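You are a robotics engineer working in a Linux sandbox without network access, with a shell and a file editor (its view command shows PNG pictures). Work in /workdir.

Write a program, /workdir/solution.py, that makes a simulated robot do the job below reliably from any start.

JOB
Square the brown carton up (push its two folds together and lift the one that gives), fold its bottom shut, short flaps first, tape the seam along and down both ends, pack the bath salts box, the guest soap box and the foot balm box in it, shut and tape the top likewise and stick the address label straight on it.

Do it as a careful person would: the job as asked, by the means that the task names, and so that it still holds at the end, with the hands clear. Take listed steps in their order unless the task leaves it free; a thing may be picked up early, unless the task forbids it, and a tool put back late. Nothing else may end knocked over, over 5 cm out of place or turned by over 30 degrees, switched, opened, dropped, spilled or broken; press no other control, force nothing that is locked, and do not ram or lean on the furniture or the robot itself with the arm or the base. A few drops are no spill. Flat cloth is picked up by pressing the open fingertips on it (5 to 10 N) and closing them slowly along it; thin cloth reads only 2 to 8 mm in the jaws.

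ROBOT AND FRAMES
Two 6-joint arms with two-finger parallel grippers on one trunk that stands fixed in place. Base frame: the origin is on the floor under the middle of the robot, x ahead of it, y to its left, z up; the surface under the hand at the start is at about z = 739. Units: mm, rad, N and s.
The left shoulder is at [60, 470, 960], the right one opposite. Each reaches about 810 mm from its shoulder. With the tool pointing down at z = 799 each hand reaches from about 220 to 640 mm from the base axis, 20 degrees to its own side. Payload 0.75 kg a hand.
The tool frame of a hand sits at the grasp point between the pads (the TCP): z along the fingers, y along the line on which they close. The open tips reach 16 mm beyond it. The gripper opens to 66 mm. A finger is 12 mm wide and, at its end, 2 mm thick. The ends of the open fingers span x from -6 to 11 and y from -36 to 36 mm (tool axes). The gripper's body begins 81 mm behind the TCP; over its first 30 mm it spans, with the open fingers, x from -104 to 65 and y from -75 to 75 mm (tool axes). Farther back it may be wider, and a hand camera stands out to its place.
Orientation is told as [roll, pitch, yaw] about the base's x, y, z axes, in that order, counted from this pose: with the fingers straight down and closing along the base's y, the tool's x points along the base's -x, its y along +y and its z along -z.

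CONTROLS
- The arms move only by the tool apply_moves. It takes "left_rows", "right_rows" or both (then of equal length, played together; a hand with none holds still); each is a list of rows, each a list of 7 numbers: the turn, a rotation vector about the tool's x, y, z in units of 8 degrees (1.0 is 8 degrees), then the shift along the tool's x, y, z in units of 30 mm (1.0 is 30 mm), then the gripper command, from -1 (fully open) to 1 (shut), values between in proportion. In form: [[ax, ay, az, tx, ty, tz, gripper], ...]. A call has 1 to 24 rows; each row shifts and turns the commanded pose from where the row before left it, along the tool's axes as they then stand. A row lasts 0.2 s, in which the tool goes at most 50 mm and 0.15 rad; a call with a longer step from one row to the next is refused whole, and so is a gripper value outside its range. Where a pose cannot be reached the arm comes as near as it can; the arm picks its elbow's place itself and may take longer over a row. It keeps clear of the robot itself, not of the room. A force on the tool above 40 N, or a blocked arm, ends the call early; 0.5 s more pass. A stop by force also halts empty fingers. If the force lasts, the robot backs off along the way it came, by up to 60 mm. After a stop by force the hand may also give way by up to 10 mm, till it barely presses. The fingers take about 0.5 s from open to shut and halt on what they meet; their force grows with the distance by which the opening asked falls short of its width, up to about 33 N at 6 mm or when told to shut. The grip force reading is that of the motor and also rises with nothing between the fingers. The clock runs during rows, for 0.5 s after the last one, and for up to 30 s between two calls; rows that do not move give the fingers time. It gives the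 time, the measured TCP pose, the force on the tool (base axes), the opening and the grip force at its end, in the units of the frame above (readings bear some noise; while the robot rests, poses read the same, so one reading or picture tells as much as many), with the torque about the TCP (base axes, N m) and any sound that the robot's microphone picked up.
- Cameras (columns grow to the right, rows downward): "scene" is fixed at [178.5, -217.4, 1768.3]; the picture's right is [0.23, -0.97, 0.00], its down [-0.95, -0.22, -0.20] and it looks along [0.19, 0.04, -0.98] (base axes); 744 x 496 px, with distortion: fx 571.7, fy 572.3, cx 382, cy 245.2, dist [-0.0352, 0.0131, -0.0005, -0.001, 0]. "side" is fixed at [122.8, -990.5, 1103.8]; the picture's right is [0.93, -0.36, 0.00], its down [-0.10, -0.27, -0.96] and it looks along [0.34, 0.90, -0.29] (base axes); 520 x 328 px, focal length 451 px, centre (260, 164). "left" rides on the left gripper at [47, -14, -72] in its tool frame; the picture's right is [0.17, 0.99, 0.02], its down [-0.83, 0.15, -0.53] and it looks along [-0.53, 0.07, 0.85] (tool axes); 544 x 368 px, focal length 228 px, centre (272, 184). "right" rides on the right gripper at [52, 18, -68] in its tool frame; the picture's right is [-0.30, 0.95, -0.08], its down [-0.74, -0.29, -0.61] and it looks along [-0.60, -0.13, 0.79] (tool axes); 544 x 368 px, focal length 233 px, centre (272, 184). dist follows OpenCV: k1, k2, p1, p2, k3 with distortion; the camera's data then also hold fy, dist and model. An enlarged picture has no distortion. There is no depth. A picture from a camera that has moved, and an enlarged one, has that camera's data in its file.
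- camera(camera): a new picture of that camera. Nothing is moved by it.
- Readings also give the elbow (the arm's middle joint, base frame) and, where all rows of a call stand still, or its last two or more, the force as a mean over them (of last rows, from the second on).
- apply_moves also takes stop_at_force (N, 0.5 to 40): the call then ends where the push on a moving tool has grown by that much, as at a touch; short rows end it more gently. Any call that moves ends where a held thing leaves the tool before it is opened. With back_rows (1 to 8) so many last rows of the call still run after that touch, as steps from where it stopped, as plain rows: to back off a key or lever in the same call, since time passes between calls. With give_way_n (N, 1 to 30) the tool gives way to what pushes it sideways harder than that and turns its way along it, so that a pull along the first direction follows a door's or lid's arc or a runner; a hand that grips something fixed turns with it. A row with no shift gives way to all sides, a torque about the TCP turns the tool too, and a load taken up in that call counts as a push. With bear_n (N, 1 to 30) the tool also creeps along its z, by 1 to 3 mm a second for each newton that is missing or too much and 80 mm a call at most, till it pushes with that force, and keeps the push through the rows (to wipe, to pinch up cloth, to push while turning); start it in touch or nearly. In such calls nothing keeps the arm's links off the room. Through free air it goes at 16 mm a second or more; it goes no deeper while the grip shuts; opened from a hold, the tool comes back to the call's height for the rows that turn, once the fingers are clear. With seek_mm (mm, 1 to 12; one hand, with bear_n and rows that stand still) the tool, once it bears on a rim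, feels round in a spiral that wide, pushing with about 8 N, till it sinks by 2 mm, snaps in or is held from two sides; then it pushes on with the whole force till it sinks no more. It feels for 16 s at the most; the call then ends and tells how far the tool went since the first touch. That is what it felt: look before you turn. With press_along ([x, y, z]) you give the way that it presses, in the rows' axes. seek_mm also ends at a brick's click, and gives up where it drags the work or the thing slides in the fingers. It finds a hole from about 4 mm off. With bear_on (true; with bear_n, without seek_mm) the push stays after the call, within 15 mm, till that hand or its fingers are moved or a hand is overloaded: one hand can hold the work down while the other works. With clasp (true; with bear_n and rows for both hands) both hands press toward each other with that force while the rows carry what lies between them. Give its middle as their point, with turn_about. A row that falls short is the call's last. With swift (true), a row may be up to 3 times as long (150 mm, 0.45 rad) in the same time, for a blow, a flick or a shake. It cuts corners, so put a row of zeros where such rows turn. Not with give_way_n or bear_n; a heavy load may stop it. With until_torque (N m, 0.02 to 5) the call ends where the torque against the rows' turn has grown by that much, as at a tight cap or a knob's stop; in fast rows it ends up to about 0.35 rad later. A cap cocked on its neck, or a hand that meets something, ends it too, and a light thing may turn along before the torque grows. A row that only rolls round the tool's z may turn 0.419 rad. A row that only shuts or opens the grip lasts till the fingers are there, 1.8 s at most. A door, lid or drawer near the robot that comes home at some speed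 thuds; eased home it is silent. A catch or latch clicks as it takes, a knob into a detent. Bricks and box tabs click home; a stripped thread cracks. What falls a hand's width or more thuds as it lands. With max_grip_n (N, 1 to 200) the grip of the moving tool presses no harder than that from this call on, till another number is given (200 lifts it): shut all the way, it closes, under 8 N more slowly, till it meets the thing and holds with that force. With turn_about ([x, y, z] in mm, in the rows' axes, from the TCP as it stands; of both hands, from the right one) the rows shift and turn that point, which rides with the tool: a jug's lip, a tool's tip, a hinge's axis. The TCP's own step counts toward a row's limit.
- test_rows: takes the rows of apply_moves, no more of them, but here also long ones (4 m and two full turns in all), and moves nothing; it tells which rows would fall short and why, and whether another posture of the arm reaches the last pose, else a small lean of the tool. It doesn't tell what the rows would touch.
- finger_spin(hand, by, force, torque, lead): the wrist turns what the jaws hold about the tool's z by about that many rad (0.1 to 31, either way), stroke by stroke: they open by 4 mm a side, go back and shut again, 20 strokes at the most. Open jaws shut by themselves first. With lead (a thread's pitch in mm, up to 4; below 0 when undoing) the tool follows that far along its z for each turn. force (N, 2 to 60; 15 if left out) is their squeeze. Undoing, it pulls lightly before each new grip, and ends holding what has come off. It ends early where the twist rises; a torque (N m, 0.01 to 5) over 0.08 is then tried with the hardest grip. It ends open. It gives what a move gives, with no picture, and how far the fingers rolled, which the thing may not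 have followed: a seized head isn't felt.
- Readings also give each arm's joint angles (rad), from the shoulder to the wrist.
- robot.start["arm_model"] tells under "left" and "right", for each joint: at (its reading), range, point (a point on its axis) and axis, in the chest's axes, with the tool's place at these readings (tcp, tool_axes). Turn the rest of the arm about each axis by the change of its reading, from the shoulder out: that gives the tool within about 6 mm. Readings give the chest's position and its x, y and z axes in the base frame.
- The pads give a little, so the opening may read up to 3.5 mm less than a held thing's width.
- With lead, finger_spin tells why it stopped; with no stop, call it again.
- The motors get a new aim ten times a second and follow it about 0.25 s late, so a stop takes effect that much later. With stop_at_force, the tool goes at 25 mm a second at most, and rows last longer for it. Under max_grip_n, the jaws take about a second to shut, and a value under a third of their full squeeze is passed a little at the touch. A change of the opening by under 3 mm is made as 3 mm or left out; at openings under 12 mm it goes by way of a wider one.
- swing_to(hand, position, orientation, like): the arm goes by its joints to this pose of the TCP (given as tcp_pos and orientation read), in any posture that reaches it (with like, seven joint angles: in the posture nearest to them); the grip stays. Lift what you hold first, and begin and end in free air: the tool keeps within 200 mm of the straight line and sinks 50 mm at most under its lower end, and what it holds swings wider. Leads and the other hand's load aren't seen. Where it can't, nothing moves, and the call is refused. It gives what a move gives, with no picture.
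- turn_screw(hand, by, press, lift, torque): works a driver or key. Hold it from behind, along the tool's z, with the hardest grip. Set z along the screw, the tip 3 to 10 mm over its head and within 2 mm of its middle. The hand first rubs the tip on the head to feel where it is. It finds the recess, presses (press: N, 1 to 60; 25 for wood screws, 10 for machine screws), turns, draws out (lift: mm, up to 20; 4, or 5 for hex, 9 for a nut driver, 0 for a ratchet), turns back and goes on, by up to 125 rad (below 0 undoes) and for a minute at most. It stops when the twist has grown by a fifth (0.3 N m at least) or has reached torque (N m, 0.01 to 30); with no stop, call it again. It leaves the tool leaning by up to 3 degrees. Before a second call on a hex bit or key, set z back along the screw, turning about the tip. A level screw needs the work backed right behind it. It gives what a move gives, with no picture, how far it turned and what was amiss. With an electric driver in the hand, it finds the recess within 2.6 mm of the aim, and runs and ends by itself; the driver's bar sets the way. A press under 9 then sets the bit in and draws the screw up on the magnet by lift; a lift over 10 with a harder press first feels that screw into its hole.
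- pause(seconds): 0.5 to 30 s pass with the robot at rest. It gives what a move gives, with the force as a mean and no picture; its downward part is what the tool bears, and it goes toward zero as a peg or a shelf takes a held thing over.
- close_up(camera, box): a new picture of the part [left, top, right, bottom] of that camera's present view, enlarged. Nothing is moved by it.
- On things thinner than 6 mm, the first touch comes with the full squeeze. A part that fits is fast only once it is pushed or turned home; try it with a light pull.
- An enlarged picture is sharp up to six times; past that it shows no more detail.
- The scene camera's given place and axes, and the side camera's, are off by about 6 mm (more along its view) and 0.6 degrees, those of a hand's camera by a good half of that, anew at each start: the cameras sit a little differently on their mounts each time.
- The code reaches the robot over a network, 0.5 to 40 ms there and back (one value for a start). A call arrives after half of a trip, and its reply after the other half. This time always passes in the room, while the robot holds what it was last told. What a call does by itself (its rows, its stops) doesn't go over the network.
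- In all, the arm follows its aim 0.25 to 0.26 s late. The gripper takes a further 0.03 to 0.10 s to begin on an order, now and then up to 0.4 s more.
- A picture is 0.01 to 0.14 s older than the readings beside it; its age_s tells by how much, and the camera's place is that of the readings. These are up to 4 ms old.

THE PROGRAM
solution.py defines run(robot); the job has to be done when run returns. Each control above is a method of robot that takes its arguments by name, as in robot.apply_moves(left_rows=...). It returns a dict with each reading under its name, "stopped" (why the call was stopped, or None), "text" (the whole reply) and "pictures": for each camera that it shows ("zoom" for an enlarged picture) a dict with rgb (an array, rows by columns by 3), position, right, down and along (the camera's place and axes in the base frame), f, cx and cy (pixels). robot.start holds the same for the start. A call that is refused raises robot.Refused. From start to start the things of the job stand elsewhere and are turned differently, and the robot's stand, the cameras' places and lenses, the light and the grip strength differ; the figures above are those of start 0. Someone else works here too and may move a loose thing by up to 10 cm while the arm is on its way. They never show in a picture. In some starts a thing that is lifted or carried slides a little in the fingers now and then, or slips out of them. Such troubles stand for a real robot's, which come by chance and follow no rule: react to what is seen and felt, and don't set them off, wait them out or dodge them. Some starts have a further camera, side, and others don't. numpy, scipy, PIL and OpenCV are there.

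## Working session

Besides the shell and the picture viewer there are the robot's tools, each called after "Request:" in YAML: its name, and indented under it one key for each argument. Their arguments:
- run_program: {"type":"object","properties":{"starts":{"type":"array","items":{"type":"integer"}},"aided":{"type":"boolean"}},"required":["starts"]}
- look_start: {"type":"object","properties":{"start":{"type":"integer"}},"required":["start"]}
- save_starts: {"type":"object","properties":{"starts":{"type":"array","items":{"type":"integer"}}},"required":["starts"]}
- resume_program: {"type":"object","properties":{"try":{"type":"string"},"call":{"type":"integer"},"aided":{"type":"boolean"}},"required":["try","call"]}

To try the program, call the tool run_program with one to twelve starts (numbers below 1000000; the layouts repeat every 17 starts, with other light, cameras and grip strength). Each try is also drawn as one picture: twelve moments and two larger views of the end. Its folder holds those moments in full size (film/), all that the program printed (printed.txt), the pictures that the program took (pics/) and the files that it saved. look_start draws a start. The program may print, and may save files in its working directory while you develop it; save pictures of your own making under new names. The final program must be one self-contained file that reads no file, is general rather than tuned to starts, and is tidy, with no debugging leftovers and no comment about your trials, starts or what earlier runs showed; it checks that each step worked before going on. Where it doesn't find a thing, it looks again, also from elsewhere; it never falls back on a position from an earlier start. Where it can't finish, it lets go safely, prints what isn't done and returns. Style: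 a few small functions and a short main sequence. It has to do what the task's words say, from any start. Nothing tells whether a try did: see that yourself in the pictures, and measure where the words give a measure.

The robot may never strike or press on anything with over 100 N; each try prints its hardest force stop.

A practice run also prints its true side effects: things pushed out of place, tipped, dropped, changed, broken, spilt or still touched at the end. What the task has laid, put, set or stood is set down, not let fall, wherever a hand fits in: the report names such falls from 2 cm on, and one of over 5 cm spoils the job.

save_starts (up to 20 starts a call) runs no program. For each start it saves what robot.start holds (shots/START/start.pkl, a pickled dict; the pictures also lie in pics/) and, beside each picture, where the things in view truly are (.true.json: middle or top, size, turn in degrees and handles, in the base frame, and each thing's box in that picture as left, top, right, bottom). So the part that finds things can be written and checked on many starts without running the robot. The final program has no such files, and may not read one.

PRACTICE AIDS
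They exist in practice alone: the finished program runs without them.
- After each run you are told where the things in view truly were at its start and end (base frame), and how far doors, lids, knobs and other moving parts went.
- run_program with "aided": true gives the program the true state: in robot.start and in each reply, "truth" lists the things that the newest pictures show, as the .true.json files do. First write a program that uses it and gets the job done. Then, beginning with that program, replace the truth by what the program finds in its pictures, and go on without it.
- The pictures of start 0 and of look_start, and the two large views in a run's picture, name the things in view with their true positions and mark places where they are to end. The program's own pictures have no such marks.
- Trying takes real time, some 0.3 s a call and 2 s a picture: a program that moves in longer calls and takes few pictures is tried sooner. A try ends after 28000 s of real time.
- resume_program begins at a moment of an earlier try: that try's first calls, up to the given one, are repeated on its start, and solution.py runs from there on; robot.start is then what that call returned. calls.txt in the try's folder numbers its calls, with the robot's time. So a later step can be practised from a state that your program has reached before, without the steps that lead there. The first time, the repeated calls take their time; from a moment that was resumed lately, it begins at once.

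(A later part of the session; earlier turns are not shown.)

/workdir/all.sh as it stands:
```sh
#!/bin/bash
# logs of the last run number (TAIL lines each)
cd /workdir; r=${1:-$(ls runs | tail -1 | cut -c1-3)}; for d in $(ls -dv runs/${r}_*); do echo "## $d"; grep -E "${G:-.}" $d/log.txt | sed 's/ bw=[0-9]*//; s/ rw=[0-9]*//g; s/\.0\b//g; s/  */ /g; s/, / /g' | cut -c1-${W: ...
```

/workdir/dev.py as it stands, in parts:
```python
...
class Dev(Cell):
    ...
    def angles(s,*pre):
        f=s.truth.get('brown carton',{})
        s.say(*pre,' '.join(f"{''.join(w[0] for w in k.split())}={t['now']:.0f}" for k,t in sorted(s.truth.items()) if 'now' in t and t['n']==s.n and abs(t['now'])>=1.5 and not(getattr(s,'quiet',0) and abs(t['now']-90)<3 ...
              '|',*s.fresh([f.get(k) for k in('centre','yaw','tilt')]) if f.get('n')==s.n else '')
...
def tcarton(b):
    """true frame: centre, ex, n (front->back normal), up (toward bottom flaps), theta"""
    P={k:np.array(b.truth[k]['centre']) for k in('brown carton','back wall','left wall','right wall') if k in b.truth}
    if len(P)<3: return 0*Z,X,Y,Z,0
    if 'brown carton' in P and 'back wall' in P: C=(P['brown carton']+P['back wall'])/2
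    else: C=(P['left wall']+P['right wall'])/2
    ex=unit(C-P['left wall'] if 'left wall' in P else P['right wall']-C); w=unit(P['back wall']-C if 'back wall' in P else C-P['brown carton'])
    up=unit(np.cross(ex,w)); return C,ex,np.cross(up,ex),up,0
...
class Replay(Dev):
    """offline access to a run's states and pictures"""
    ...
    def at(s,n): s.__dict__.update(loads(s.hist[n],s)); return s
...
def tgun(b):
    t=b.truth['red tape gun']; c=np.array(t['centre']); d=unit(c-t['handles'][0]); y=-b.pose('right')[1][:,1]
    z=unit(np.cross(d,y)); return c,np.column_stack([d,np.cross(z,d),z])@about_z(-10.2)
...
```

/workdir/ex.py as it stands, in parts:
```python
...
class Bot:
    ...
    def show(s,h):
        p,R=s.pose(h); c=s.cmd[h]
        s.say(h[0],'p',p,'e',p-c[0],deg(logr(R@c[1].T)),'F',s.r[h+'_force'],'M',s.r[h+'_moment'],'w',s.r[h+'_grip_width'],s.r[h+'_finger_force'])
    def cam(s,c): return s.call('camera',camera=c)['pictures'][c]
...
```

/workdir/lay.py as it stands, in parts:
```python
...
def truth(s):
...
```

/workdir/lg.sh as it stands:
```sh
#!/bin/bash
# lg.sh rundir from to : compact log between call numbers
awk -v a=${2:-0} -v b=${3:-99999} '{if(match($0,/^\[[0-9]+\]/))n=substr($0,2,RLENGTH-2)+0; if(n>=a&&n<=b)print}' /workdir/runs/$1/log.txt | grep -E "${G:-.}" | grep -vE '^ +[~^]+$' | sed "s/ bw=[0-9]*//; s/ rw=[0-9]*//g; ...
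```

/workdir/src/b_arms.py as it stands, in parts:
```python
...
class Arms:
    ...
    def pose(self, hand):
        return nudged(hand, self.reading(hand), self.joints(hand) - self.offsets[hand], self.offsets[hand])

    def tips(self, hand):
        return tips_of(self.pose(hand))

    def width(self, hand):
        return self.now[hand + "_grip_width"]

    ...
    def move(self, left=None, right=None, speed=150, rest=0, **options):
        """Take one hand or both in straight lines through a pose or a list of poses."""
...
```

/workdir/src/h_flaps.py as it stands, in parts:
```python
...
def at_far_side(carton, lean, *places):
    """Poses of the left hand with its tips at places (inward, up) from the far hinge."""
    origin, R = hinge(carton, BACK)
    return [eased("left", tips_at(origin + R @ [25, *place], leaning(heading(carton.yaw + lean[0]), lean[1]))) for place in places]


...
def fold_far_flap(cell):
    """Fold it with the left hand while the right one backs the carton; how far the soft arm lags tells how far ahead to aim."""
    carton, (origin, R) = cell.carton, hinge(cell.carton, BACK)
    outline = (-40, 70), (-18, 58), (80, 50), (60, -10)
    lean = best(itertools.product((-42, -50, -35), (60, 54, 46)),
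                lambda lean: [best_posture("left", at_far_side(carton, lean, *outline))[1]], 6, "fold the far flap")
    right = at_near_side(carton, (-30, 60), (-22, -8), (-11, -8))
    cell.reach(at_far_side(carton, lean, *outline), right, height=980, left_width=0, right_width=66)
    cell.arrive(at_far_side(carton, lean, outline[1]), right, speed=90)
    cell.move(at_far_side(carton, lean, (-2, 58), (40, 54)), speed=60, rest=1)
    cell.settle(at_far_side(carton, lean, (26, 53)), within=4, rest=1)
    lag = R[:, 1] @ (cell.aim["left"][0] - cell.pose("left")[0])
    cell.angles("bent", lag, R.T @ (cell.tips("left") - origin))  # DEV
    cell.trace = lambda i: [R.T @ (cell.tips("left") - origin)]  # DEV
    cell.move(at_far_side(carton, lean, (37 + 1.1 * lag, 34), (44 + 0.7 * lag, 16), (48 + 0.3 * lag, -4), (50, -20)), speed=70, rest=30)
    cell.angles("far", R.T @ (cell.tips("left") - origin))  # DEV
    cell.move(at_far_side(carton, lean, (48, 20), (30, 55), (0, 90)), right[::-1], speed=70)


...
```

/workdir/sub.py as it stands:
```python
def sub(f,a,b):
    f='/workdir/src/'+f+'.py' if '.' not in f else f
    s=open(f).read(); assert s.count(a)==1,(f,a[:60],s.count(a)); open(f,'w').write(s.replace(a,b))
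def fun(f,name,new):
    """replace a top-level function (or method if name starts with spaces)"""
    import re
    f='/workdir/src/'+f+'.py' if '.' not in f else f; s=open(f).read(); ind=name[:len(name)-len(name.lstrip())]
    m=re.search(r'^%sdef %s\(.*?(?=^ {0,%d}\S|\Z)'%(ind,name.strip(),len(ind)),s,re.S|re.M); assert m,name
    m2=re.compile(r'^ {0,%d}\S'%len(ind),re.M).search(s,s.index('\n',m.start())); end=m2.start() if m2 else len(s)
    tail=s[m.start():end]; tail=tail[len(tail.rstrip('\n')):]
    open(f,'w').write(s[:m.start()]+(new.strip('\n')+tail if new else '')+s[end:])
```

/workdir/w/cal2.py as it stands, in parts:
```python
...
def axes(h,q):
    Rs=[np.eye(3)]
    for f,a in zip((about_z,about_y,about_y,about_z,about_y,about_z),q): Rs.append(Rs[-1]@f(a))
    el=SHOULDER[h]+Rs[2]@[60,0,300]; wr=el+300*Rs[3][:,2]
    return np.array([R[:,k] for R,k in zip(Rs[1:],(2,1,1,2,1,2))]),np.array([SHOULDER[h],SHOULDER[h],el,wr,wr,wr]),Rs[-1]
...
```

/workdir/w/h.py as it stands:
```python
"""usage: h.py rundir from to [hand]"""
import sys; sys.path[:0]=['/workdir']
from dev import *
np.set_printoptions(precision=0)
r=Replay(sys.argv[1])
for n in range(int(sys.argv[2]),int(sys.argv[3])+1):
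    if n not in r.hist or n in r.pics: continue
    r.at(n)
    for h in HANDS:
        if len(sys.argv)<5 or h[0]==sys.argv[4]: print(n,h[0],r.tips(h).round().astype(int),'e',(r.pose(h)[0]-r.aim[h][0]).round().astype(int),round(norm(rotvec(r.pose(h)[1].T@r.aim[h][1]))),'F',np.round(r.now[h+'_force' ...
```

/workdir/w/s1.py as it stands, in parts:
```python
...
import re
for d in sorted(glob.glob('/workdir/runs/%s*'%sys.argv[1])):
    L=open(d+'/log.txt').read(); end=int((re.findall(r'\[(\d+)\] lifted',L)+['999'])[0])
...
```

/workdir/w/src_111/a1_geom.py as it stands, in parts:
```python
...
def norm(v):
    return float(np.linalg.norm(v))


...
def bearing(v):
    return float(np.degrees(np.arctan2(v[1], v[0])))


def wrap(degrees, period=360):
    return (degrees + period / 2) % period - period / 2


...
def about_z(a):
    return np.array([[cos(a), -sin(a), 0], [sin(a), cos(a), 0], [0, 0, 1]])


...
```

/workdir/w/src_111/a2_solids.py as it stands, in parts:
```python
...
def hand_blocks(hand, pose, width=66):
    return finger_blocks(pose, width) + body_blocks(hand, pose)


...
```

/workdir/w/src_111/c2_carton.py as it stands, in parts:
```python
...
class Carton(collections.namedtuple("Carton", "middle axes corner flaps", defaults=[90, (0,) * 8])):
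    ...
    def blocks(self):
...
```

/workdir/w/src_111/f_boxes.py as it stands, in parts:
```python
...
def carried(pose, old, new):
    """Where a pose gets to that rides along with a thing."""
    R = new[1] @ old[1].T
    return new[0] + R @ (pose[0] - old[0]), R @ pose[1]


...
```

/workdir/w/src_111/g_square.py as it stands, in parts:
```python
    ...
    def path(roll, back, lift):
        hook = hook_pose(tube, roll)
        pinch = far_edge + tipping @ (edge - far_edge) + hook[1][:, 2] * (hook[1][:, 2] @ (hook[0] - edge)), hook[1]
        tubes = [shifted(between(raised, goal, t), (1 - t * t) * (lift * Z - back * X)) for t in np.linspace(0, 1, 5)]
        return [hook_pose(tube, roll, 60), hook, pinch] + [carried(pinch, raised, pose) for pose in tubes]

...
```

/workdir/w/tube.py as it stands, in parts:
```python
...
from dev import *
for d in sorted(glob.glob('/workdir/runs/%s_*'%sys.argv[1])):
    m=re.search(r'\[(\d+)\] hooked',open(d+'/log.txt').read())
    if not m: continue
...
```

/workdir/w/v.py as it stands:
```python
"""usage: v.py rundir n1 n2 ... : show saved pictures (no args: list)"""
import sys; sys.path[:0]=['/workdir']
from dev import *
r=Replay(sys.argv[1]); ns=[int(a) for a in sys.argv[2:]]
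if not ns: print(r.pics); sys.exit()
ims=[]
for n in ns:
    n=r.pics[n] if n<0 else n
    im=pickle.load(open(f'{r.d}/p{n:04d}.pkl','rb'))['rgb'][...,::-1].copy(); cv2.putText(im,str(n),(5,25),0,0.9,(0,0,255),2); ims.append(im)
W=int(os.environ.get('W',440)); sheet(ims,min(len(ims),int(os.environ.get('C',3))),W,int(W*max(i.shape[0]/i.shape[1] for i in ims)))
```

```bash
cd /workdir && export OMP_NUM_THREADS=1; python3 - <<'E'
from sub import *
s=open('src/h_flaps.py').read()
a=s.index('    cell.move(at_far_side(carton, lean, (-2, 58), (40, 54))'); b=s.index('    cell.angles("far"')
s=s[:a]+'''    aim = 45
    for _ in range(8):
        cell.move(at_far_side(carton, lean, (aim, 51)), speed=60, rest=1)
        inward = R[:, 1] @ (cell.tips("left") - origin)
        cell.angles("bent", aim, R.T @ (cell.tips("left") - origin))  # DEV
        if inward > 48:
            break
        aim += 0.7 * (58 - inward)
    cell.trace = lambda i: [R.T @ (cell.tips("left") - origin)]  # DEV
    cell.move(at_far_side(carton, lean, (58 + aim - inward, 28), (60 + (aim - inward) / 2, 8), (60, -20)), speed=70, rest=30)
'''+s[b:]
s=s.replace('outline = (-40, 70), (-18, 58), (80, 50), (60, -10)','outline = (-40, 70), (-18, 58), (100, 50), (60, -10)').replace('(48, 20), (30, 55), (0, 90)','(54, 20), (36, 60), (0, 90)')
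open('src/h_flaps.py','w').write(s)
E
./lg.sh 111_start17 625 728 | cut -c1-160
```

```text
[627] rip
[627] felt [40 0 -4]
[628] rip rip
[632] snap
[657] seen 1 [421 -171 -54 91 90 90 90 90] [85] [425 -170 791] | [486 -123 791 -54 90]
[658] tape [-1 0 3 -0 1 -43 -42 -43 -44 -44 -44 -43 -44 -44 -43 -44 -44 -43 -43 -43 -43]
[660] tape [0 -1 0 1 1 1 1]
[661] tape [-26 -26 -24 -24 -25 -26 -24]
[662] shown [np.float64(0619047619047619) np.float64(0) np.float64(1)]
[662] MISHAP shut_and_tape dev.Mishap: the tape does not cover the seam and both ends ['shut_and_tape']
[668] seen 1 [422 -172 -54 92 31 90 57 90] [77] [425 -170 791]
[675] near [-7 -6 13] | [469 -134 791 -50 90]
[679] seen 1 [409 -187 -49 92 33 90 55 90] [78] [412 -186 791]
[683] STOP ['stopped in row 1 (right hand): the force on the tool passed its limit at 49 N (the readings are from after the stop); the commanded pose is now the
[693] seen 1 [415 -186 -51 92 32 90 55 90] [77] [418 -185 791] | [477 -135 791 -52 90]
[699] near [-7 -6 12] | [460 -146 791 -47 90]
[703] seen 1 [404 -202 -46 92 35 90 54 90] [80] [406 -200 791]
[707] STOP ['stopped in row 1 (right hand): the force on the tool passed its limit at 53 N (the readings are from after the stop); the commanded pose is now the
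[717] seen 1 [415 -173 -50 92 33 90 55 90] [78] [418 -171 791] | [475 -120 791 -50 90]
[724] near [-6 -4 10] | [457 -125 791 -42 90]
[728] seen 1 [405 -186 -42 92 37 90 53 90] [78] [407 -184 791]
[728] in seal
 shut_and_tape(cell)
 File "/workdir/src/e_cell.py" line 130 in repeated
 return step(cell *arguments)
 File "/workdir/src/m_main.py" line 7 in shut_and_tape
 fold_long_flaps(cell)
 File "/workdir/src/h_flaps.py" line 197 in fold_long_flaps
 keep_in_place(cell (side 53))
 File "/workdir/src/j_flip.py" line 90 in keep_in_place
 reach_clasp(cell steps)
 File "/workdir/src/j_flip.py" line 72 in reach_clasp
 cell.reach(*map(list zip(*(clasp_poses(*step) for step in steps))) left_width=0 right_width=0)
 File "/workdir/src/b_arms.py" line 142 in reach
 raise Failed("a place is out of reach")
dev.Failed: a place is out of reach
[728] END t 1470 real 1676
```

```bash
cd /workdir && for s in 19 24; do echo $s; G='hold|felt|shown|MISHAP|force on|done|held \[' ./lg.sh 111_start$s 440 | cut -c1-130; done; G='\] held \[|\] far' W=100 TAIL=5 ./all.sh 111 | grep -v "lw=5"
```

```text
19
[485] == done 4 pack 
[555] STOP ['stopped in row 4 (right hand): the force on the tool passed its limit at 40 N (the readings are from after the stop);
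[555] MISHAP shut_and_tape dev.Mishap: an arm was stopped on its way ['shut_and_tape' 'fold_long_flaps' 'keep_in_place' 'carry' 'a
[569] STOP ['right hand out of reach approached as far as the arm can: row 3 (row 3: joint 2 at its end (1 is at the shoulder); sh
[600] held [-0 -2 -0]
[613] hold [-52 -18 -14] [-0 -45 -0] [57]
[622] felt [41 3 -0]
[657] shown [np.float64(09047619047619047) np.float64(0) np.float64(0)]
[657] MISHAP shut_and_tape dev.Mishap: the tape does not cover the seam and both ends ['shut_and_tape']
[670] held [0 0 -1]
[683] hold [-51 -18 -18] [-0 -49 -0] [56]
[692] felt [40 4 -0]
[728] shown [np.float64(03809523809523808) np.float64(0) np.float64(0)]
[728] MISHAP shut_and_tape dev.Mishap: the tape does not cover the seam and both ends ['shut_and_tape']
[753] STOP ['stopped in row 1 (right hand): the force on the tool passed its limit at 42 N (the readings are from after the stop);
[770] held [0 -0 -0]
[784] hold [-51 -18 -17] [-0 -49 -0] [57]
[793] felt [39 3 -0]
[828] shown [np.float64(03809523809523808) np.float64(0) np.float64(0)]
[828] MISHAP shut_and_tape dev.Mishap: the tape does not cover the seam and both ends ['shut_and_tape']
[853] STOP ['stopped in row 4 (right hand): the force on the tool passed its limit at 40 N (the readings are from after the stop);
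24
[509] held [1 1 1]
[523] hold [-53 -18 -14] [-0 -47 -0] [64]
[530] felt [40 0 -4]
[565] shown [np.float64(1) np.float64(0) np.float64(1)]
[565] MISHAP shut_and_tape dev.Mishap: the tape does not cover the seam and both ends ['shut_and_tape']
[584] STOP ["left hand out of reach approached as far as the arm can: row 1 (row 1: the arm would meet the robot's body; short by 
[588] STOP ['stopped in row 1 (right hand): the force on the tool passed its limit at 40 N (the readings are from after the stop);
[610] STOP ['stopped in row 1 (right hand): the force on the tool passed its limit at 50 N (the readings are from after the stop);
[623] STOP ['stopped in row 4 (right hand): the force on the tool passed its limit at 40 N (the readings are from after the stop);
[623] MISHAP shut_and_tape dev.Mishap: an arm was stopped on its way ['shut_and_tape' 'fold_long_flaps' 'keep_in_place' 'carry' 'a
[636] STOP ['stopped in row 1 (right hand): the force on the tool passed its limit at 51 N (the readings are from after the stop);
[638] STOP ['stopped in row 6 (right hand): the force on the tool passed its limit at 40 N (the readings are from after the stop);
[665] STOP ['stopped in row 1 (right hand): the force on the tool passed its limit at 49 N (the readings are from after the stop);
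[680] STOP ['stopped in row 1 (right hand): the force on the tool passed its limit at 50 N (the readings are from after the stop);
[694] STOP ['stopped in row 1 (right hand): the force on the tool passed its limit at 51 N (the readings are from after the stop);
[699] TEPS[i](b); b.park(); b.say('== done',i,STEPS[i].__name__,np.r_[b.workplace.middle[:2],b.workplace.yaw] if i in(1,3) else ''
## runs/111_start17
[280] far [19.3 50.5 6. ] fbf=52 | [ 350. -231. 865. -50. 90.]
[289] held [-2.5 -5.4 1.1] btf=2 |
[595] far [17.3 51. 6.5] btf=52 | [ 469. -115. 791. -52. 90.]
[606] held [-0.3 -4.6 0.9] |
## runs/111_start18
[261] far [12.8 8.8 8.5] bbf=37 fbf=52 | [ 359. -243. 859. -49. 90.]
[274] far [11.8 9.2 10.7] bbf=48 fbf=52 |
[286] far [10.4 10.7 10.1] bbf=48 fbf=52 |
## runs/111_start19
[278] held [-2.6 -3.8 -0.4] btf=3 |
[590] far [16.9 49.5 5. ] | [ 456. -140. 785. -51. 90.]
[600] held [-0.5 -2.4 -0.7] |
[670] held [ 0.7 0.2 -1.1] |
[770] held [ 0.3 -0.9 -0.8] |
## runs/111_start20
[119] held [ -331. -1269.8 33.3] lw=2 | [459. -93. 742. -77. 0.]
[282] far [20.2 50.3 6.7] fbf=52 | [ 348. -227. 867. -46. 90.]
[291] held [-1.6 -2.4 1.7] btf=2 |
## runs/111_start21
[247] far [ 14.9 5.9 -17.9] bbf=12 fbf=52 ftf=2 | [ 348. -243. 868. -48. 90.]
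[270] far [ 15.1 4.6 -18.1] bbf=12 fbf=52 ftf=2 |
[308] far [ 15.6 2.4 -20.2] bbf=12 fbf=52 ftf=2 |
## runs/111_start22
[246] far [19.1 49.6 6.5] btf=2 fbf=52 | [ 354. -236. 860. -50. 90.]
[255] held [-0.5 -3.3 1.9] btf=2 |
## runs/111_start23
[235] far [20.8 48. 6.2] fbf=52 ftf=2 | [ 363. -248. 873. -50. 90.]
[246] held [-3.2 -3.8 0.9] btf=3 |
## runs/111_start24
[229] far [19.4 51.1 6.1] btf=2 fbf=52 ftf=2 | [ 340. -227. 858. -49. 90.]
[238] held [-1.9 -4.4 0.8] btf=2 |
[498] far [15.7 47.5 6.8] btf=52 | [ 463. -118. 783. -52. 90.]
[509] held [1.4 1.9 1.7] |
## runs/111_start25
[232] far [20.9 50.4 4.9] fbf=52 | [ 359. -222. 866. -52. 90.]
[243] held [-1.2 -3.6 -0.3] btf=2 |
## runs/111_start27
[246] far [19.7 49.4 6.7] btf=2 fbf=52 | [ 353. -237. 857. -48. 90.]
[255] held [-2.3 -7.2 1.8] btf=2 |
## runs/111_start28
[253] far [21.3 51.1 4.3] btf=2 fbf=52 | [ 356. -232. 857. -52. 90.]
[263] held [-0.3 -4. 0. ] btf=2 |
[530] far [16.9 48.7 5.6] btf=52 | [ 444. -143. 783. -57. 90.]
[540] held [ 1.7 -5.2 1.1] |
## runs/111_start30
[214] far [19.8 50.8 5.4] btf=2 fbf=52 | [ 342. -234. 860. -48. 90.]
[227] held [-1.6 -5. 0.5] btf=2 |
[521] far [15.3 50.2 6. ] btf=52 | [ 463. -123. 786. -50. 90.]
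[532] held [ 1.6 -1.1 1.3] |
```

```bash
cd /workdir && export OMP_NUM_THREADS=1; cat w/g2.py; python3 w/g2.py 111_start17 623 646; ./lg.sh 111_start24 524 565 | cut -c1-120; python3 w/g2.py 111_start24 526 550
```

```text
"""g2.py run a b : roller per call"""
import sys; sys.path[:0]=['/workdir']
from dev import *
np.set_printoptions(precision=0)
r=Replay(sys.argv[1]); last=0
for n in range(int(sys.argv[2]),int(sys.argv[3])+1):
    if n in r.pics or n not in r.hist: continue
    r.at(n); c=r.carton; T=tgun(r); C=tcarton(r); A=about_z(c.yaw+wrap(bearing(C[1])-c.yaw,180)); f=lambda h:(lambda G:c.axes.T@(G[0]+G[1]@ROLLER-c.middle))(carried(ORIGIN,r.gun_hold,h))
    if norm(r.aim['right'][0]-last)<.1: continue
    last=r.aim['right'][0]; d=A.T@T[1][:,0]
    print(n,'cmd',f(r.aim['right']),'est',f(r.pose('right')),'true',A.T@(T[0]+T[1]@ROLLER-C[0]),'lean %.0f %.0f'%(bearing([-d[2],d[0]]),57*d[1]),'F',A.T@r.now['right_force'],'M',10*A.T@r.now['right_moment'],'s %.0f'%stretch('right',r.pose('right')),'C',A.T@(C[0]-c.middle))
623 cmd [104.  -0.  24.] est [94. -2. 63.] true [93. -4. 64.] lean -13 1 F [ 5.  6. -0.] M [-1.  3.  1.] s 444 C [ 2.  3. -3.]
624 cmd [40. -8. 51.] est [40.  0. 61.] true [38. -3. 63.] lean -0 1 F [2. 6. 1.] M [-3.  2.  1.] s 411 C [ 2.  3. -3.]
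628 cmd [-70.  -6.  51.] est [-61.   4.  65.] true [-71. -12.  63.] lean 24 2 F [ 3. -3.  5.] M [ 2. -3.  1.] s 445 C [ 9.  8. -3.]
632 cmd [-130.    0.   40.] est [-131.   -2.   38.] true [-144.  -23.   37.] lean 60 0 F [ 5. -4. -2.] M [-0.  4.  1.] s 560 C [15. 12. -3.]
633 cmd [-96.   0.  44.] est [-107.   -3.   40.] true [-124.  -23.   35.] lean 58 1 F [-12.   7.  -6.] M [-1.  6. -2.] s 535 C [15. 12. -3.]
634 cmd [-92.  -0.  44.] est [-106.   -3.   39.] true [-124.  -25.   33.] lean 57 1 F [-12.   6.  -6.] M [-1.  7. -2.] s 532 C [15. 12. -3.]
635 cmd [-88.   0.  44.] est [-105.   -4.   39.] true [-124.  -22.   32.] lean 56 2 F [-14.   6.  -6.] M [-1.  7. -2.] s 530 C [15. 12. -3.]
636 cmd [-86.   0.  14.] est [-100.   -2.   11.] true [-126.  -21.   -2.] lean 48 2 F [-11.   6.  -6.] M [ 1.  5. -1.] s 510 C [15. 12. -3.]
637 cmd [-86.   0.  14.] est [-100.   -2.   11.] true [-126.  -22.    1.] lean 39 1 F [-9.  6. -6.] M [ 1.  5. -1.] s 489 C [15. 12. -3.]
638 cmd [-86.   0.  14.] est [-101.   -1.   12.] true [-129.  -22.    3.] lean 34 0 F [-9.  6. -5.] M [-0.  4. -2.] s 477 C [15. 12. -3.]
639 cmd [-86.   0.  14.] est [-103.   -2.   12.] true [-132.  -20.    4.] lean 27 0 F [-8.  6. -5.] M [-0.  5. -2.] s 465 C [15. 12. -3.]
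640 cmd [-139.    0.  106.] est [-142.   -1.  106.] true [-171.  -22.   99.] lean 23 -1 F [-1.  1. -8.] M [2. 3. 1.] s 520 C [15. 12. -3.]
646 cmd [ 90.   0. 116.] est [ 94.  -0. 114.] true [ 67.  -7. 115.] lean -12 0 F [-3. -6. -7.] M [ 1. -1. -1.] s 467 C [15. 12. -3.]
[525] rip
[526] rip rip
[527] rip
[530] felt [40 0 -4]
[531] rip rip rip
[535] rip
[539] snap
[560] seen 1 [406 -169 -51 92 90 90 90 90] [87] [404 -167 783]
[561] tape [-45 -44 -43 -45 -44 -44 -44 -44 -45 -44 -46 -45 -44 -45 -45 -45 -45 -44 -44 -45 -45]
[563] tape [3 2 1 2 2 1 1]
[564] tape [-27 -27 -27 -26 -26 -26 -25]
[565] shown [np.float64(1) np.float64(0) np.float64(1)]
[565] MISHAP shut_and_tape dev.Mishap: the tape does not cover the seam and both ends ['shut_and_tape']
526 cmd [104.   0.  24.] est [91. -1. 62.] true [89. -7. 64.] lean -14 -0 F [4. 6. 2.] M [-1.  5.  0.] s 426 C [-2. -0. -1.]
527 cmd [40. -8. 51.] est [40.  1. 61.] true [37. -6. 64.] lean -1 -0 F [3. 6. 2.] M [-1.  2.  0.] s 400 C [-2. -0. -1.]
531 cmd [-70.  -6.  51.] est [-61.   3.  66.] true [-60.  -7.  64.] lean 24 -2 F [ 3. -3.  6.] M [-1. -4.  1.] s 434 C [-2. -0. -1.]
535 cmd [-130.   -0.   40.] est [-132.   -3.   36.] true [-131.  -14.   33.] lean 60 -4 F [ 7. -5. -3.] M [-1.  4.  1.] s 552 C [-2. -0. -1.]
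536 cmd [-96.  -0.  44.] est [-120.   -5.   37.] true [-125.  -18.   28.] lean 55 -2 F [-13.   6.  -7.] M [-0.  9. -1.] s 528 C [-2. -0. -1.]
537 cmd [-92.  -0.  44.] est [-118.   -5.   37.] true [-125.  -17.   26.] lean 54 -2 F [-13.   5.  -6.] M [-0.  9. -2.] s 525 C [-2. -0. -1.]
538 cmd [-88.  -0.  44.] est [-113.   -5.   36.] true [-126.  -26.   21.] lean 53 -5 F [-12.   6.  -7.] M [ 0.  9. -2.] s 522 C [-2. -0. -1.]
539 cmd [-86.   0.  14.] est [-107.   -3.    7.] true [-127.  -35.  -10.] lean 45 -8 F [-11.   6.  -8.] M [ 0.  7. -1.] s 503 C [-2. -0. -1.]
540 cmd [-86.   0.  14.] est [-109.   -3.    8.] true [-132.  -33.   -5.] lean 36 -8 F [-10.   6.  -7.] M [ 1.  7. -1.] s 482 C [-2. -0. -1.]
541 cmd [-86.  -0.  14.] est [-110.   -3.   11.] true [-136.  -34.   -1.] lean 30 -9 F [-10.   6.  -6.] M [ 2.  6. -1.] s 469 C [-2. -0. -1.]
542 cmd [-86.  -0.  14.] est [-114.   -3.   11.] true [-139.  -34.    3.] lean 24 -8 F [-12.   4.  -5.] M [-0.  6. -2.] s 455 C [-2. -0. -1.]
543 cmd [-150.    0.  106.] est [-154.   -1.  105.] true [-166.   -3.   97.] lean 26 -0 F [-3.  2. -8.] M [2. 1. 0.] s 520 C [-2. -0. -1.]
549 cmd [ 90.   0. 116.] est [ 95.  -0. 115.] true [ 88.  -2. 114.] lean -11 -0 F [-3. -5. -6.] M [ 1. -1. -0.] s 458 C [-2. -0. -1.]
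```

```bash
cd /workdir && export OMP_NUM_THREADS=1; cat > w/g3.py <<'E'
"""g3.py runs : lateral roller error at key places of each taping"""
import sys; sys.path[:0]=['/workdir']
from dev import *
np.set_printoptions(precision=0)
for d in sorted(sum((glob.glob('/workdir/runs/%s_*'%a) for a in sys.argv[1:]),[])):
  L=open(d+'/log.txt').read(); r=Replay(d)
  for m in re.finditer(r'\[(\d+)\] felt',L):
    n0=int(m[1]); sh=re.search(r'shown (.*)',L[m.end():]); last=0; out=[]
    for n in range(n0,n0+16):
        if n in r.pics or n not in r.hist: continue
        r.at(n); c=r.carton; T=tgun(r); C=tcarton(r); A=about_z(c.yaw+wrap(bearing(C[1])-c.yaw,180)); f=lambda h:(lambda G:c.axes.T@(G[0]+G[1]@ROLLER-c.middle))(carried(ORIGIN,r.gun_hold,h))
        if norm(r.aim['right'][0]-last)<.1: continue
        last=r.aim['right'][0]; cmd=f(r.aim['right'])
        out.append('%3.0f/%3.0f'%(f(r.pose('right'))[1],(A.T@(T[0]+T[1]@ROLLER-C[0]))[1])); mv=A.T@(C[0]-c.middle)
        if len(out)==1: mv0=mv
        if cmd[2]<20: break
    print(d[-11:].replace('_start',' '),n0,'top' if c.flaps[4] else 'bot',' '.join(out[:4]),'..%d'%len(out),out[-1],mv0[:2],(mv-mv0)[:2],'%.0f'%wrap(bearing(C[1])-c.yaw,180),sh and [round(float(x),1) for x in re.findall(r'\(([\d.]+)\)',sh[1])])
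E
python3 w/g3.py 107 111
```

```text
107 18 233 bot   1/  2   5/  5  -0/  0  -0/ -0 ..5   1/  1 [ 0. -1.] [ 0. -2.] -0 [1.0, 1.0, 1.0]
107 22 215 bot   4/ -4   2/ -8  -1/-10  -2/-15 ..5   1/-15 [3. 2.] [-0. -0.] -0 [1.0, 0.3, 0.0]
107 22 282 bot   5/ -3   4/ -8  -0/-10   0/-13 ..7   2/-19 [3. 2.] [0. 0.] -0 [1.0, 1.0, 1.0]
107 25 234 bot   3/  1   1/ -5   0/ -8  -3/-11 ..5  -2/-11 [-1.  4.] [ 0. -0.] 0 [1.0, 1.0, 1.0]
107 26 263 bot   0/  4   1/  2  -2/ -1  -2/ -2 ..5  -2/ -0 [ 0. -5.] [ 0. -1.] 0 [1.0, 1.0, 1.0]
107 26 532 top   1/  1   1/  1  -3/  0  -2/ -2 ..5  -2/ -1 [-2. -6.] [-0.  0.] 0 [1.0, 1.0, 1.0]
107 29 230 bot   0/ -3   4/ -3   2/ -4  -0/-10 ..6   1/-18 [-2. -7.] [0. 0.] -0 [1.0, 1.0, 1.0]
107 29 506 top   2/ -1   4/-13  -3/-23  -2/-21 ..7  -1/-23 [-2. -5.] [3. 3.] -3 [0.9, 0.0, 1.0]
107 32 265 bot   1/ -2   3/ -3  -2/ -6  -2/-14 ..5  -1/ -9 [5. 3.] [-0. -2.] -1 [1.0, 1.0, 1.0]
107 32 530 top   5/ -0   4/ -4  -2/ -3  -3/ -1 ..5  -3/ -0 [3. 3.] [-0.  0.] -1 [1.0, 1.0, 1.0]
107 33 282 bot  -1/ -2   2/ -2  -1/ -4  -2/ -7 ..5  -0/ -8 [-1. -6.] [ 0. -1.] -0 [1.0, 1.0, 1.0]
107 33 519 top   1/ -2   2/-11  -4/-22  -4/-21 ..7  -2/-14 [ 4. -2.] [3. 2.] -2 [1.0, 0.0, 1.0]
107 33 589 top   2/ -5   4/ -9  -3/-17  -3/-14 ..7  -1/-11 [ 2. -3.] [3. 1.] -1 [1.0, 1.0, 1.0]
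111 17 309 bot  -1/  2   3/  5  -2/ -2  -3/ -4 ..6  -2/ -3 [2. 2.] [0. 0.] -0 [1.0, 1.0, 1.0]
111 17 627 top   0/ -4   4/-12  -2/-23  -3/-23 ..7  -2/-21 [9. 8.] [5. 4.] -2 [0.8, 0.0, 1.0]
111 19 298 bot   2/  1   3/  2  -1/  0  -2/ -3 ..5  -2/ -2 [3. 5.] [ 0. -0.] 1 [1.0, 1.0, 1.0]
111 19 622 top   3/  7   4/  8  -3/  6  -3/  6 ..7  -1/  9 [3. 5.] [0. 0.] 1 [0.2, 0.0, 0.0]
111 19 692 top   5/  2   5/  2  -3/  2  -3/  4 ..7  -1/  2 [3. 5.] [0. 0.] 1 [0.2, 0.0, 0.0]
111 19 793 top   4/  2   4/  5  -2/  4  -5/  3 ..7  -2/  5 [2. 5.] [0. 0.] 1 [0.2, 0.0, 0.0]
111 20 312 bot   4/  1   5/ -2   0/ -8  -0/ -9 ..5   1/-11 [-1.  4.] [ 1. -1.] 1 [1.0, 1.0, 1.0]
111 22 274 bot   1/ -1   2/ -4  -1/-10  -2/-11 ..6  -1/-11 [4. 4.] [0. 0.] -0 [1.0, 1.0, 1.0]
111 23 266 bot   1/ -4   4/ -6  -1/ -8  -2/-13 ..5  -0/-11 [ 3. -8.] [0. 0.] -1 [1.0, 1.0, 1.0]
111 24 260 bot  -0/ -3   4/ -2  -2/ -7  -3/-11 ..5  -1/ -8 [-2. -0.] [0. 0.] 1 [1.0, 1.0, 1.0]
111 24 530 top   1/ -5   3/ -7  -3/-14  -5/-18 ..7  -3/-35 [-2. -0.] [0. 0.] 0 [1.0, 0.0, 1.0]
111 25 262 bot   2/  0   3/ -4  -1/-10  -2/-14 ..5  -2/-11 [1. 6.] [0. 0.] 0 [1.0, 1.0, 1.0]
111 27 274 bot   1/  1   3/  4  -1/ -1  -3/ -2 ..5  -1/ -1 [ 3. -1.] [ 0. -0.] 0 [1.0, 1.0, 1.0]
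111 28 284 bot  -1/ -1   3/  5  -0/  2  -3/ -1 ..5  -1/  0 [ 6. -1.] [-0. -0.] -0 [1.0, 1.0, 1.0]
111 28 561 top   2/  2   5/  2  -0/  0  -3/ -4 ..5  -2/ -4 [ 5. -1.] [0. 0.] 0 [1.0, 1.0, 1.0]
111 30 247 bot  -1/ -3   2/ -5  -2/-11  -2/-12 ..7   0/-15 [ 3. -5.] [0. 0.] -0 [1.0, 1.0, 1.0]
111 30 551 top   9/ -2   5/ -7  -2/ -6  -2/ -2 ..7  -0/  1 [ 2. -4.] [0. 0.] -0 [1.0, 1.0, 1.0]
```

```bash
cd /workdir && export OMP_NUM_THREADS=1; cat > w/c1.py <<'E'
"""c1.py run a b : true carton per call with hands"""
import sys; sys.path[:0]=['/workdir']
from dev import *
np.set_printoptions(precision=0)
r=Replay(sys.argv[1])
for n in range(int(sys.argv[2]),int(sys.argv[3])+1):
    if n in r.pics or n not in r.hist: continue
    r.at(n); c=r.carton; C=tcarton(r); A=about_z(c.yaw+wrap(bearing(C[1])-c.yaw,180))
    print(n,'C',A.T@(C[0]-c.middle),'%.1f'%wrap(bearing(C[1])-c.yaw,180),*[x for h in HANDS for x in(h[0],A.T@(r.tips(h)-C[0]),'F',A.T@r.now[h+'_force'],'g%.0f'%gap(hand_blocks(h,r.pose(h),r.width(h))[8:],c.blocks()))])
E
python3 w/c1.py 111_start17 623 633; python3 w/c1.py 107_start29 502 512
```

```text
623 C [ 2.  3. -3.] 0.2 l [-82.  -7.  57.] F [ 1.  0. 19.] g36 r [169.   8. 236.] F [ 5.  6. -0.] g208
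624 C [ 2.  3. -3.] 0.2 l [-82.  -7.  57.] F [ 1. -0. 20.] g36 r [ 72.   7. 248.] F [2. 6. 1.] g208
625 C [ 2.  3. -3.] 0.2 l [-82.  -7.  57.] F [-0.  0. 12.] g36 r [ 73.   7. 248.] F [1. 6. 2.] g208
626 C [ 2.  3. -3.] 0.2 l [-82.  -7.  58.] F [-9.  1.  7.] g36 r [ 73.   7. 248.] F [2. 6. 1.] g208
627 C [ 9.  8. -3.] -4.6 l [-114.  133.   95.] F [-5. -3.  1.] g127 r [ 64.   8. 248.] F [1. 5. 1.] g208
628 C [ 9.  8. -3.] -4.6 l [-114.  132.   95.] F [-6. -2.  2.] g126 r [-113.   -1.  246.] F [ 3. -3.  5.] g196
629 C [15. 12. -3.] -2.2 l [-16.  37.  60.] F [-9. -2.  5.] g11 r [-118.   -1.  246.] F [ 3. -3.  4.] g196
630 C [15. 12. -3.] -2.2 l [-15.  38.  60.] F [-3. -1. 10.] g11 r [-118.   -1.  246.] F [ 3. -2.  3.] g196
631 C [15. 12. -3.] -2.2 l [-15.  38.  60.] F [-0. -0. 15.] g11 r [-118.   -1.  246.] F [ 3. -3.  4.] g196
632 C [15. 12. -3.] -2.2 l [-15.  38.  60.] F [ 0.  0. 18.] g11 r [-284.   -7.  160.] F [ 5. -4. -2.] g213
633 C [15. 12. -3.] -2.2 l [-15.  38.  60.] F [ 0.  0. 16.] g11 r [-258.  -10.  164.] F [-12.   7.  -6.] g192
502 C [-3. -5. -2.] -0.4 l [-81.   0.  56.] F [ 2. -0. 17.] g37 r [164.  28. 234.] F [5. 6. 2.] g193
503 C [-3. -5. -2.] -0.4 l [-81.   0.  56.] F [ 3. -1. 16.] g37 r [ 76.  26. 245.] F [2. 7. 1.] g195
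504 C [-3. -5. -2.] -0.4 l [-81.   1.  56.] F [-2.  1. 13.] g38 r [ 76.  26. 245.] F [2. 7. 0.] g195
505 C [-3. -5. -2.] -0.4 l [-80.   2.  57.] F [-1.  0.  3.] g38 r [ 76.  26. 245.] F [2. 6. 0.] g195
506 C [-2. -5. -2.] -5.1 l [-105.  143.   96.] F [-5. -3.  3.] g128 r [ 74.  32. 245.] F [ 1.  7. -0.] g195
507 C [ 0. -2. -2.] -3.5 l [-104.  143.   96.] F [-6. -3.  2.] g127 r [-105.   19.  243.] F [ 3. -3.  4.] g186
508 C [ 0. -2. -2.] -3.5 l [-4. 53. 59.] F [-10.  -1.   6.] g12 r [-105.   19.  243.] F [ 5. -3.  4.] g186
509 C [ 0. -2. -2.] -3.5 l [-2. 53. 59.] F [-7. -1. 10.] g12 r [-105.   19.  243.] F [ 4. -3.  4.] g186
510 C [ 0. -2. -2.] -3.5 l [-2. 53. 59.] F [ 4.  2. 15.] g12 r [-105.   19.  242.] F [ 5. -4.  4.] g186
511 C [ 0. -2. -2.] -3.5 l [-2. 53. 59.] F [ 4.  1. 15.] g12 r [-269.    9.  154.] F [ 9. -5. -2.] g197
512 C [ 0. -2. -2.] -3.5 l [-2. 53. 59.] F [ 4.  2. 15.] g12 r [-247.    7.  160.] F [-12.   6.  -8.] g182
```

```bash
cd /workdir && export OMP_NUM_THREADS=1; ./lg.sh 111_start19 540 660 | cut -c1-140; python3 w/g2.py 111_start19 613 622;  python3 w/h.py 111_start19 553 556 r;  python3 w/h.py 111_start17 681 684 r
```

```text
[540] seen 1 [398 -187 -54 92 0 86 0 95] [94] [404 -187 785]
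[541] seen 1 [398 -188 -54 92 0 86 0 96] [96] [404 -187 785]
[548] near [-12 -11 11] btf=2 ftf=10 rtf=85 | [507 -105 785 -54 90]
[552] seen 1 [420 -171 -48 91 77 87 0 96] [76] [425 -170 785] | [481 -117 785 -48 90]
[555] STOP ['stopped in row 4 (right hand): the force on the tool passed its limit at 40 N (the readings are from after the stop); the comma
[555] MISHAP shut_and_tape dev.Mishap: an arm was stopped on its way ['shut_and_tape' 'fold_long_flaps' 'keep_in_place' 'carry' 'arrive']
[564] seen 1 [420 -171 -48 91 77 85 0 96] [79] [425 -170 785]
[568] STOP ['right hand out of reach approached as far as the arm can: row 1 (row 1: joint 2 at its end (1 is at the shoulder); short by 10 
[569] STOP ['right hand out of reach approached as far as the arm can: row 3 (row 3: joint 2 at its end (1 is at the shoulder); short by 8 m
[574] STOP ["left hand out of reach approached as far as the arm can: row 11 (row 11: the arm can't take that pose from this posture; short 
[578] seen 1 [395 -184 -52 91 79 85 0 97] [78] [401 -183 785] | [460 -134 785 -52 90]
[588] bent 49 [23 24 52] btf=2 ftf=22 rtf=84 | [454 -136 786 -50 90]
[590] far [16 49 5] | [456 -140 785 -51 90]
[594] seen 1 [391 -191 -52 91 81 91 52 72] [75] [397 -190 785]
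[600] seen 2 [391 -190 -52 92 90 90 90 90] [66] [397 -190 785]
[600] held [-0 -2 -0]
[603] gun (array([-0 -3 0]) np.float64(-03168111986386223)) [89]
[613] hold [-52 -18 -14] [-0 -45 -0] [57]
[622] felt [41 3 -0]
[631] rip
[632] snap
[651] seen 1 [398 -194 -53 91 90 90 90 90] [71] [404 -194 785] | [464 -146 785 -53 90]
[652] tape [4 3 3 4 3 4 3 6 77 69 73 203 1 4 3 4 2 3 2 3 1]
[654] tape [-2 -1 -2 -1 0 -1 1]
[655] tape [1 1 1 1 1 0 -0]
[657] shown [np.float64(09047619047619047) np.float64(0) np.float64(0)]
[657] MISHAP shut_and_tape dev.Mishap: the tape does not cover the seam and both ends ['shut_and_tape']
614 cmd [130.   0.  22.] est [131.  -3.  20.] true [130.  -1.  19.] lean -42 0 F [-7. -4. -3.] M [-1. -3. -1.] s 482 C [ 3.  5. -1.]
615 cmd [104.   0.  24.] est [124.  -3.  19.] true [125.  -1.  17.] lean -40 2 F [13.  6. -6.] M [-0. -7.  2.] s 467 C [ 3.  5. -1.]
616 cmd [100.  -0.  24.] est [123.  -4.  19.] true [125.  -2.  16.] lean -39 2 F [12.  5. -7.] M [-0. -7.  3.] s 465 C [ 3.  5. -1.]
617 cmd [96.  0. 24.] est [122.  -3.  19.] true [125.  -3.  13.] lean -38 2 F [13.  4. -6.] M [-1. -7.  2.] s 462 C [ 3.  5. -1.]
619 cmd [40. -8. 51.] est [42.  3. 65.] true [43.  7. 63.] lean -0 2 F [2. 5. 3.] M [-1.  3.  0.] s 374 C [ 3.  5. -1.]
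553 r [ 507 -270  912] e [ 223  456 -124] 93 F [-9  0  2] q [  2  57  58  69 111  49] w 0.0
554 r [ 507 -270  912] e [-1  1 -3] 1 F [-10  -1   2] q [  2  57  58  69 111  49] w 0.0
555 r [ 505 -265  830] e [0 0 0] 0 F [8 0 2] q [  2  67  55  67 108  42] w 0.0
556 r [ 505 -265  830] e [0 0 0] 0 F [ 8 -1  2] q [  2  67  55  67 108  42] w 0.0
681 r [ 496 -289  921] e [ 0  0 -2] 1 F [-8  0  2] q [  0  54  65  67 112  46] w 0.0
682 r [ 494 -285  837] e [ 5 -4 19] 3 F [-13  -2  25] q [  0  64  62  65 108  41] w 0.0
683 r [ 496 -283  837] e [0 0 0] 0 F [-3  1  3] q [  0  64  62  65 108  42] w 0.0
684 r [ 495 -284  836] e [11 -9 18] 2 F [-2 -4 20] q [  0  63  63  65 107  39] w 0.0
```

```bash
cd /workdir && export OMP_NUM_THREADS=1; C=3 W=420 python3 w/v.py 111_start19 541 552 594 600 613 652
```

```text
(no output)
```

View /workdir/w/a.png

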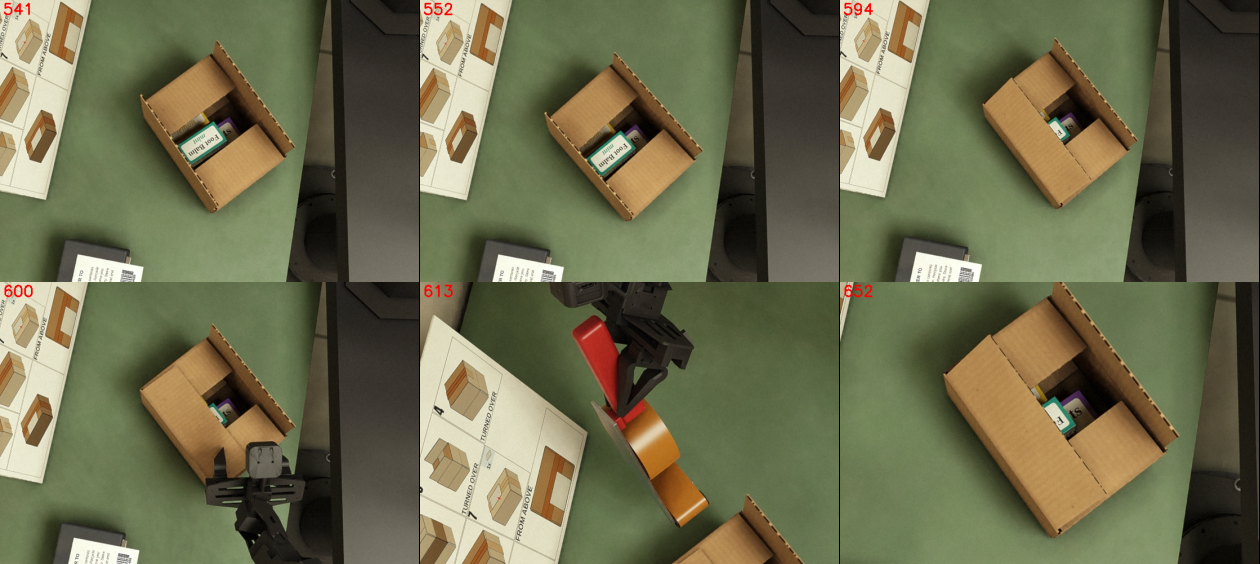

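```bash
cd /workdir && export OMP_NUM_THREADS=1; cat > w/k1.py <<'E'
"""k1.py runs : boxes at release"""
import sys; sys.path[:0]=['/workdir']
from dev import *
np.set_printoptions(precision=0)
for d in sorted(sum((glob.glob('/workdir/runs/%s*'%a) for a in sys.argv[1:]),[])):
  r=Replay(d); prev=None
  for n in sorted(r.hist):
    r.at(n); c=r.carton
    if c is None or not c.flaps[4] or c.flaps[1]: continue
    g=r.grip['right']
    if prev==1 and g<1 and norm((r.tips('right')-c.middle)[:2])<90:
        name=[k for k in STOWAGE if r.solids[k]==[]][-1]; t=r.truth[name+' box']; C=tcarton(r); f=lambda p,o=c.middle:c.axes.T@(p-o)+45*Z
        s=[d[-11:].replace('_start',' '),n,name[-4:],'tips',f(r.tips('right')),'box',f(t['centre']),t.get('tilt'),'C',c.axes.T@(C[0]-c.middle)]
        r.at(min(p for p in r.pics if p>n)); t=r.truth[name+' box']; C=tcarton(r); print(*s,'end',f(t['centre'],C[0]),t.get('tilt'),np.array(t['size']))
    prev=g
E
python3 w/k1.py 111
```

```text
111 17 407 alts tips [-20.  34.  30.] box [-20.  12.  30.] 4 C [ 0.  2. -3.] end [-21.  10.  17.] 5 [102.  48.  37.]
111 17 452 soap tips [40. 38. 31.] box [39. 27. 28.] 8 C [ 0.  2. -3.] end [40. 26. 14.] 0 [74. 48. 28.]
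111 17 505 balm tips [-12.  35.  68.] box [-13.  26.  64.] 2 C [ 1.  2. -3.] end [-13.  24.  52.] 6 [69. 37. 33.]
111 19 402 alts tips [-21.  32.  35.] box [-17.  16.  38.] 4 C [ 2.  5. -1.] end [-19.  11.  20.] 5 [116.  55.  42.]
111 19 437 soap tips [45. 38. 33.] box [49. 33. 30.] 8 C [ 2.  5. -1.] end [51. 28. 16.] 0 [84. 55. 32.]
111 19 479 balm tips [-13.  34.  70.] box [-9. 32. 67.] 3 C [ 2.  5. -1.] end [-10.  27.  59.] 5 [79. 42. 38.]
111 22 360 alts tips [-21.  43.  51.] box [-17.  38.  60.] 77 C [4. 4. 3.] end [-21.  20.  54.] 90 [111.  53.  40.]
111 23 378 alts tips [-20.  33.  31.] box [-16.   6.  33.] 4 C [ 5. -7. -2.] end [-20.  14.  18.] 5 [106.  50.  39.]
111 24 343 alts tips [-21.  33.  32.] box [-23.  11.  37.] 4 C [-1. -1. -1.] end [-21.  12.  18.] 5 [105.  50.  38.]
111 24 379 soap tips [40. 36. 32.] box [37. 21. 30.] 8 C [-1. -1. -1.] end [44. 23. 15.] 0 [76. 50. 29.]
111 24 415 balm tips [-14.  36.  68.] box [-17.  19.  66.] 3 C [-1. -1. -1.] end [-13.  20.  54.] 5 [71. 38. 34.]
111 27 353 alts tips [-20.  42.  42.] box [-17.  35.  57.] 68 C [1. 0. 2.] end [-18.  36.  55.] 67 [107.  50.  39.]
111 27 398 soap tips [48. 40. 44.] box [50. 25. 45.] 9 C [-2. 13.  2.] end [ 62. -25. -13.] 29 [78. 50. 29.]
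111 28 365 alts tips [-20.  32.  29.] box [-15.  12.  35.] 4 C [ 5. -1.  0.] end [-20.  14.  18.] 5 [109.  51.  39.]
111 28 400 soap tips [42. 35. 31.] box [48. 24. 29.] 8 C [ 5. -1.  0.] end [47. 25. 14.] 0 [79. 51. 30.]
111 28 446 balm tips [-13.  34.  69.] box [-8. 22. 65.] 2 C [ 5. -1.  0.] end [-11.  23.  55.] 5 [74. 39. 36.]
111 30 361 alts tips [-20.  33.  34.] box [-18.   7.  35.] 4 C [ 2. -3.  0.] end [-21.  11.  18.] 5 [109.  51.  40.]
111 30 402 soap tips [40. 37. 34.] box [41. 23. 31.] 8 C [ 2. -3.  0.] end [44. 26. 14.] 0 [79. 51. 30.]
111 30 437 balm tips [-11.  35.  67.] box [-10.  22.  71.] 3 C [ 2. -4.  0.] end [-10.  25.  55.] 5 [74. 40. 36.]
```

```bash
cd /workdir && export OMP_NUM_THREADS=1; cat > w/k2.py <<'E'
"""k2.py runs : tilt and place in the fingers of held boxes per call"""
import sys; sys.path[:0]=['/workdir']
from dev import *
np.set_printoptions(precision=0)
for d in sorted(sum((glob.glob('/workdir/runs/%s*'%a) for a in sys.argv[1:]),[])):
  r=Replay(d); cur=[]; out=[]
  for n in sorted(r.hist):
    r.at(n); H=[h for h in HANDS if r.grip[h]==1 and 30<r.width(h)<60]
    if H:
        h=H[0]; name=min(BOXES,key=lambda k:norm(r.truth[k+' box']['centre']-r.tips(h))); t=r.truth[name+' box']; p,R=r.pose(h)
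        cur.append((n,h[0],name[-4:],t.get('tilt') or 0,R.T@(t['centre']-p),r.now[h+'_finger_force'],t['n']==n))
    elif cur:
        c=[x for x in cur if x[6]]
        if c: out.append('%d%s %s f%.0f '%(*cur[0][:3],cur[-1][5])+' '.join('%d/%d'%(x[3],norm(x[4]-c[0][4])) for x in (c[1:] if max(x[3] for x in c)>12 else c[-1:])))
        cur=[]
  print(d[-11:].replace('_start',' '),' | '.join(o for o in out if 'r alts' in o or o.count('/')>1 or int(o.split('/')[-1])>6))
E
python3 w/k2.py 107 111
```

```text
107 18 313r alts f8 4/2
107 21 174r alts f0 0/0 | 186r alts f0 0/0
107 22 129r alts f0 0/0 | 139r alts f0 0/0 | 342l alts f8 0/7 | 362r alts f6 76/28 77/27 77/27 77/27
107 25 146r alts f0 0/0 | 340r alts f8 8/3
107 26 176r alts f0 0/0 | 186r alts f0 0/0 | 336r alts f9 4/4 | 373r soap f0 0/108
107 27 
107 28 57l alts f8 1/12 | 253l balm f7 1/14
107 29 288l alts f8 1/7 | 313r alts f7 4/1 | 351l soap f8 0/10
107 30 
107 31 67l soap f8 0/7 | 81l balm f7 0/11
107 32 63l balm f6 0/0 14/8 0/9 0/9 | 181r alts f0 0/0 | 339r alts f7 4/2 | 382r soap f0 0/209
107 33 192r alts f0 0/0 | 203r alts f0 0/0 | 357r alts f9 4/3
111 17 166r alts f0 0/0 | 176r alts f0 0/0 | 402r alts f8 4/1
111 18 
111 19 92l balm f5 1/7 | 178r alts f0 0/0 | 188r alts f0 0/0 | 377r alts f9 0/0 | 396r alts f8 4/3 | 451l balm f8 0/9
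111 20 
111 21 174r alts f0 0/0 | 184r alts f0 0/0
111 22 165r alts f0 0/0 | 177r alts f0 0/0 | 335l alts f7 1/7 | 353r alts f6 81/31 81/31 82/31 82/31 82/31 82/31
111 23 155r alts f0 0/0 | 169r alts f0 0/0 | 370r alts f8 4/2
111 24 338r alts f8 4/2
111 25 157r alts f0 0/0
111 27 348r alts f4 77/29 77/30 77/28 77/29
111 28 59l alts f8 1/11 | 341l alts f8 0/13 | 360r alts f8 4/3 | 379l soap f9 1/9 | 422l balm f7 1/9
111 30 355r alts f7 4/0
```

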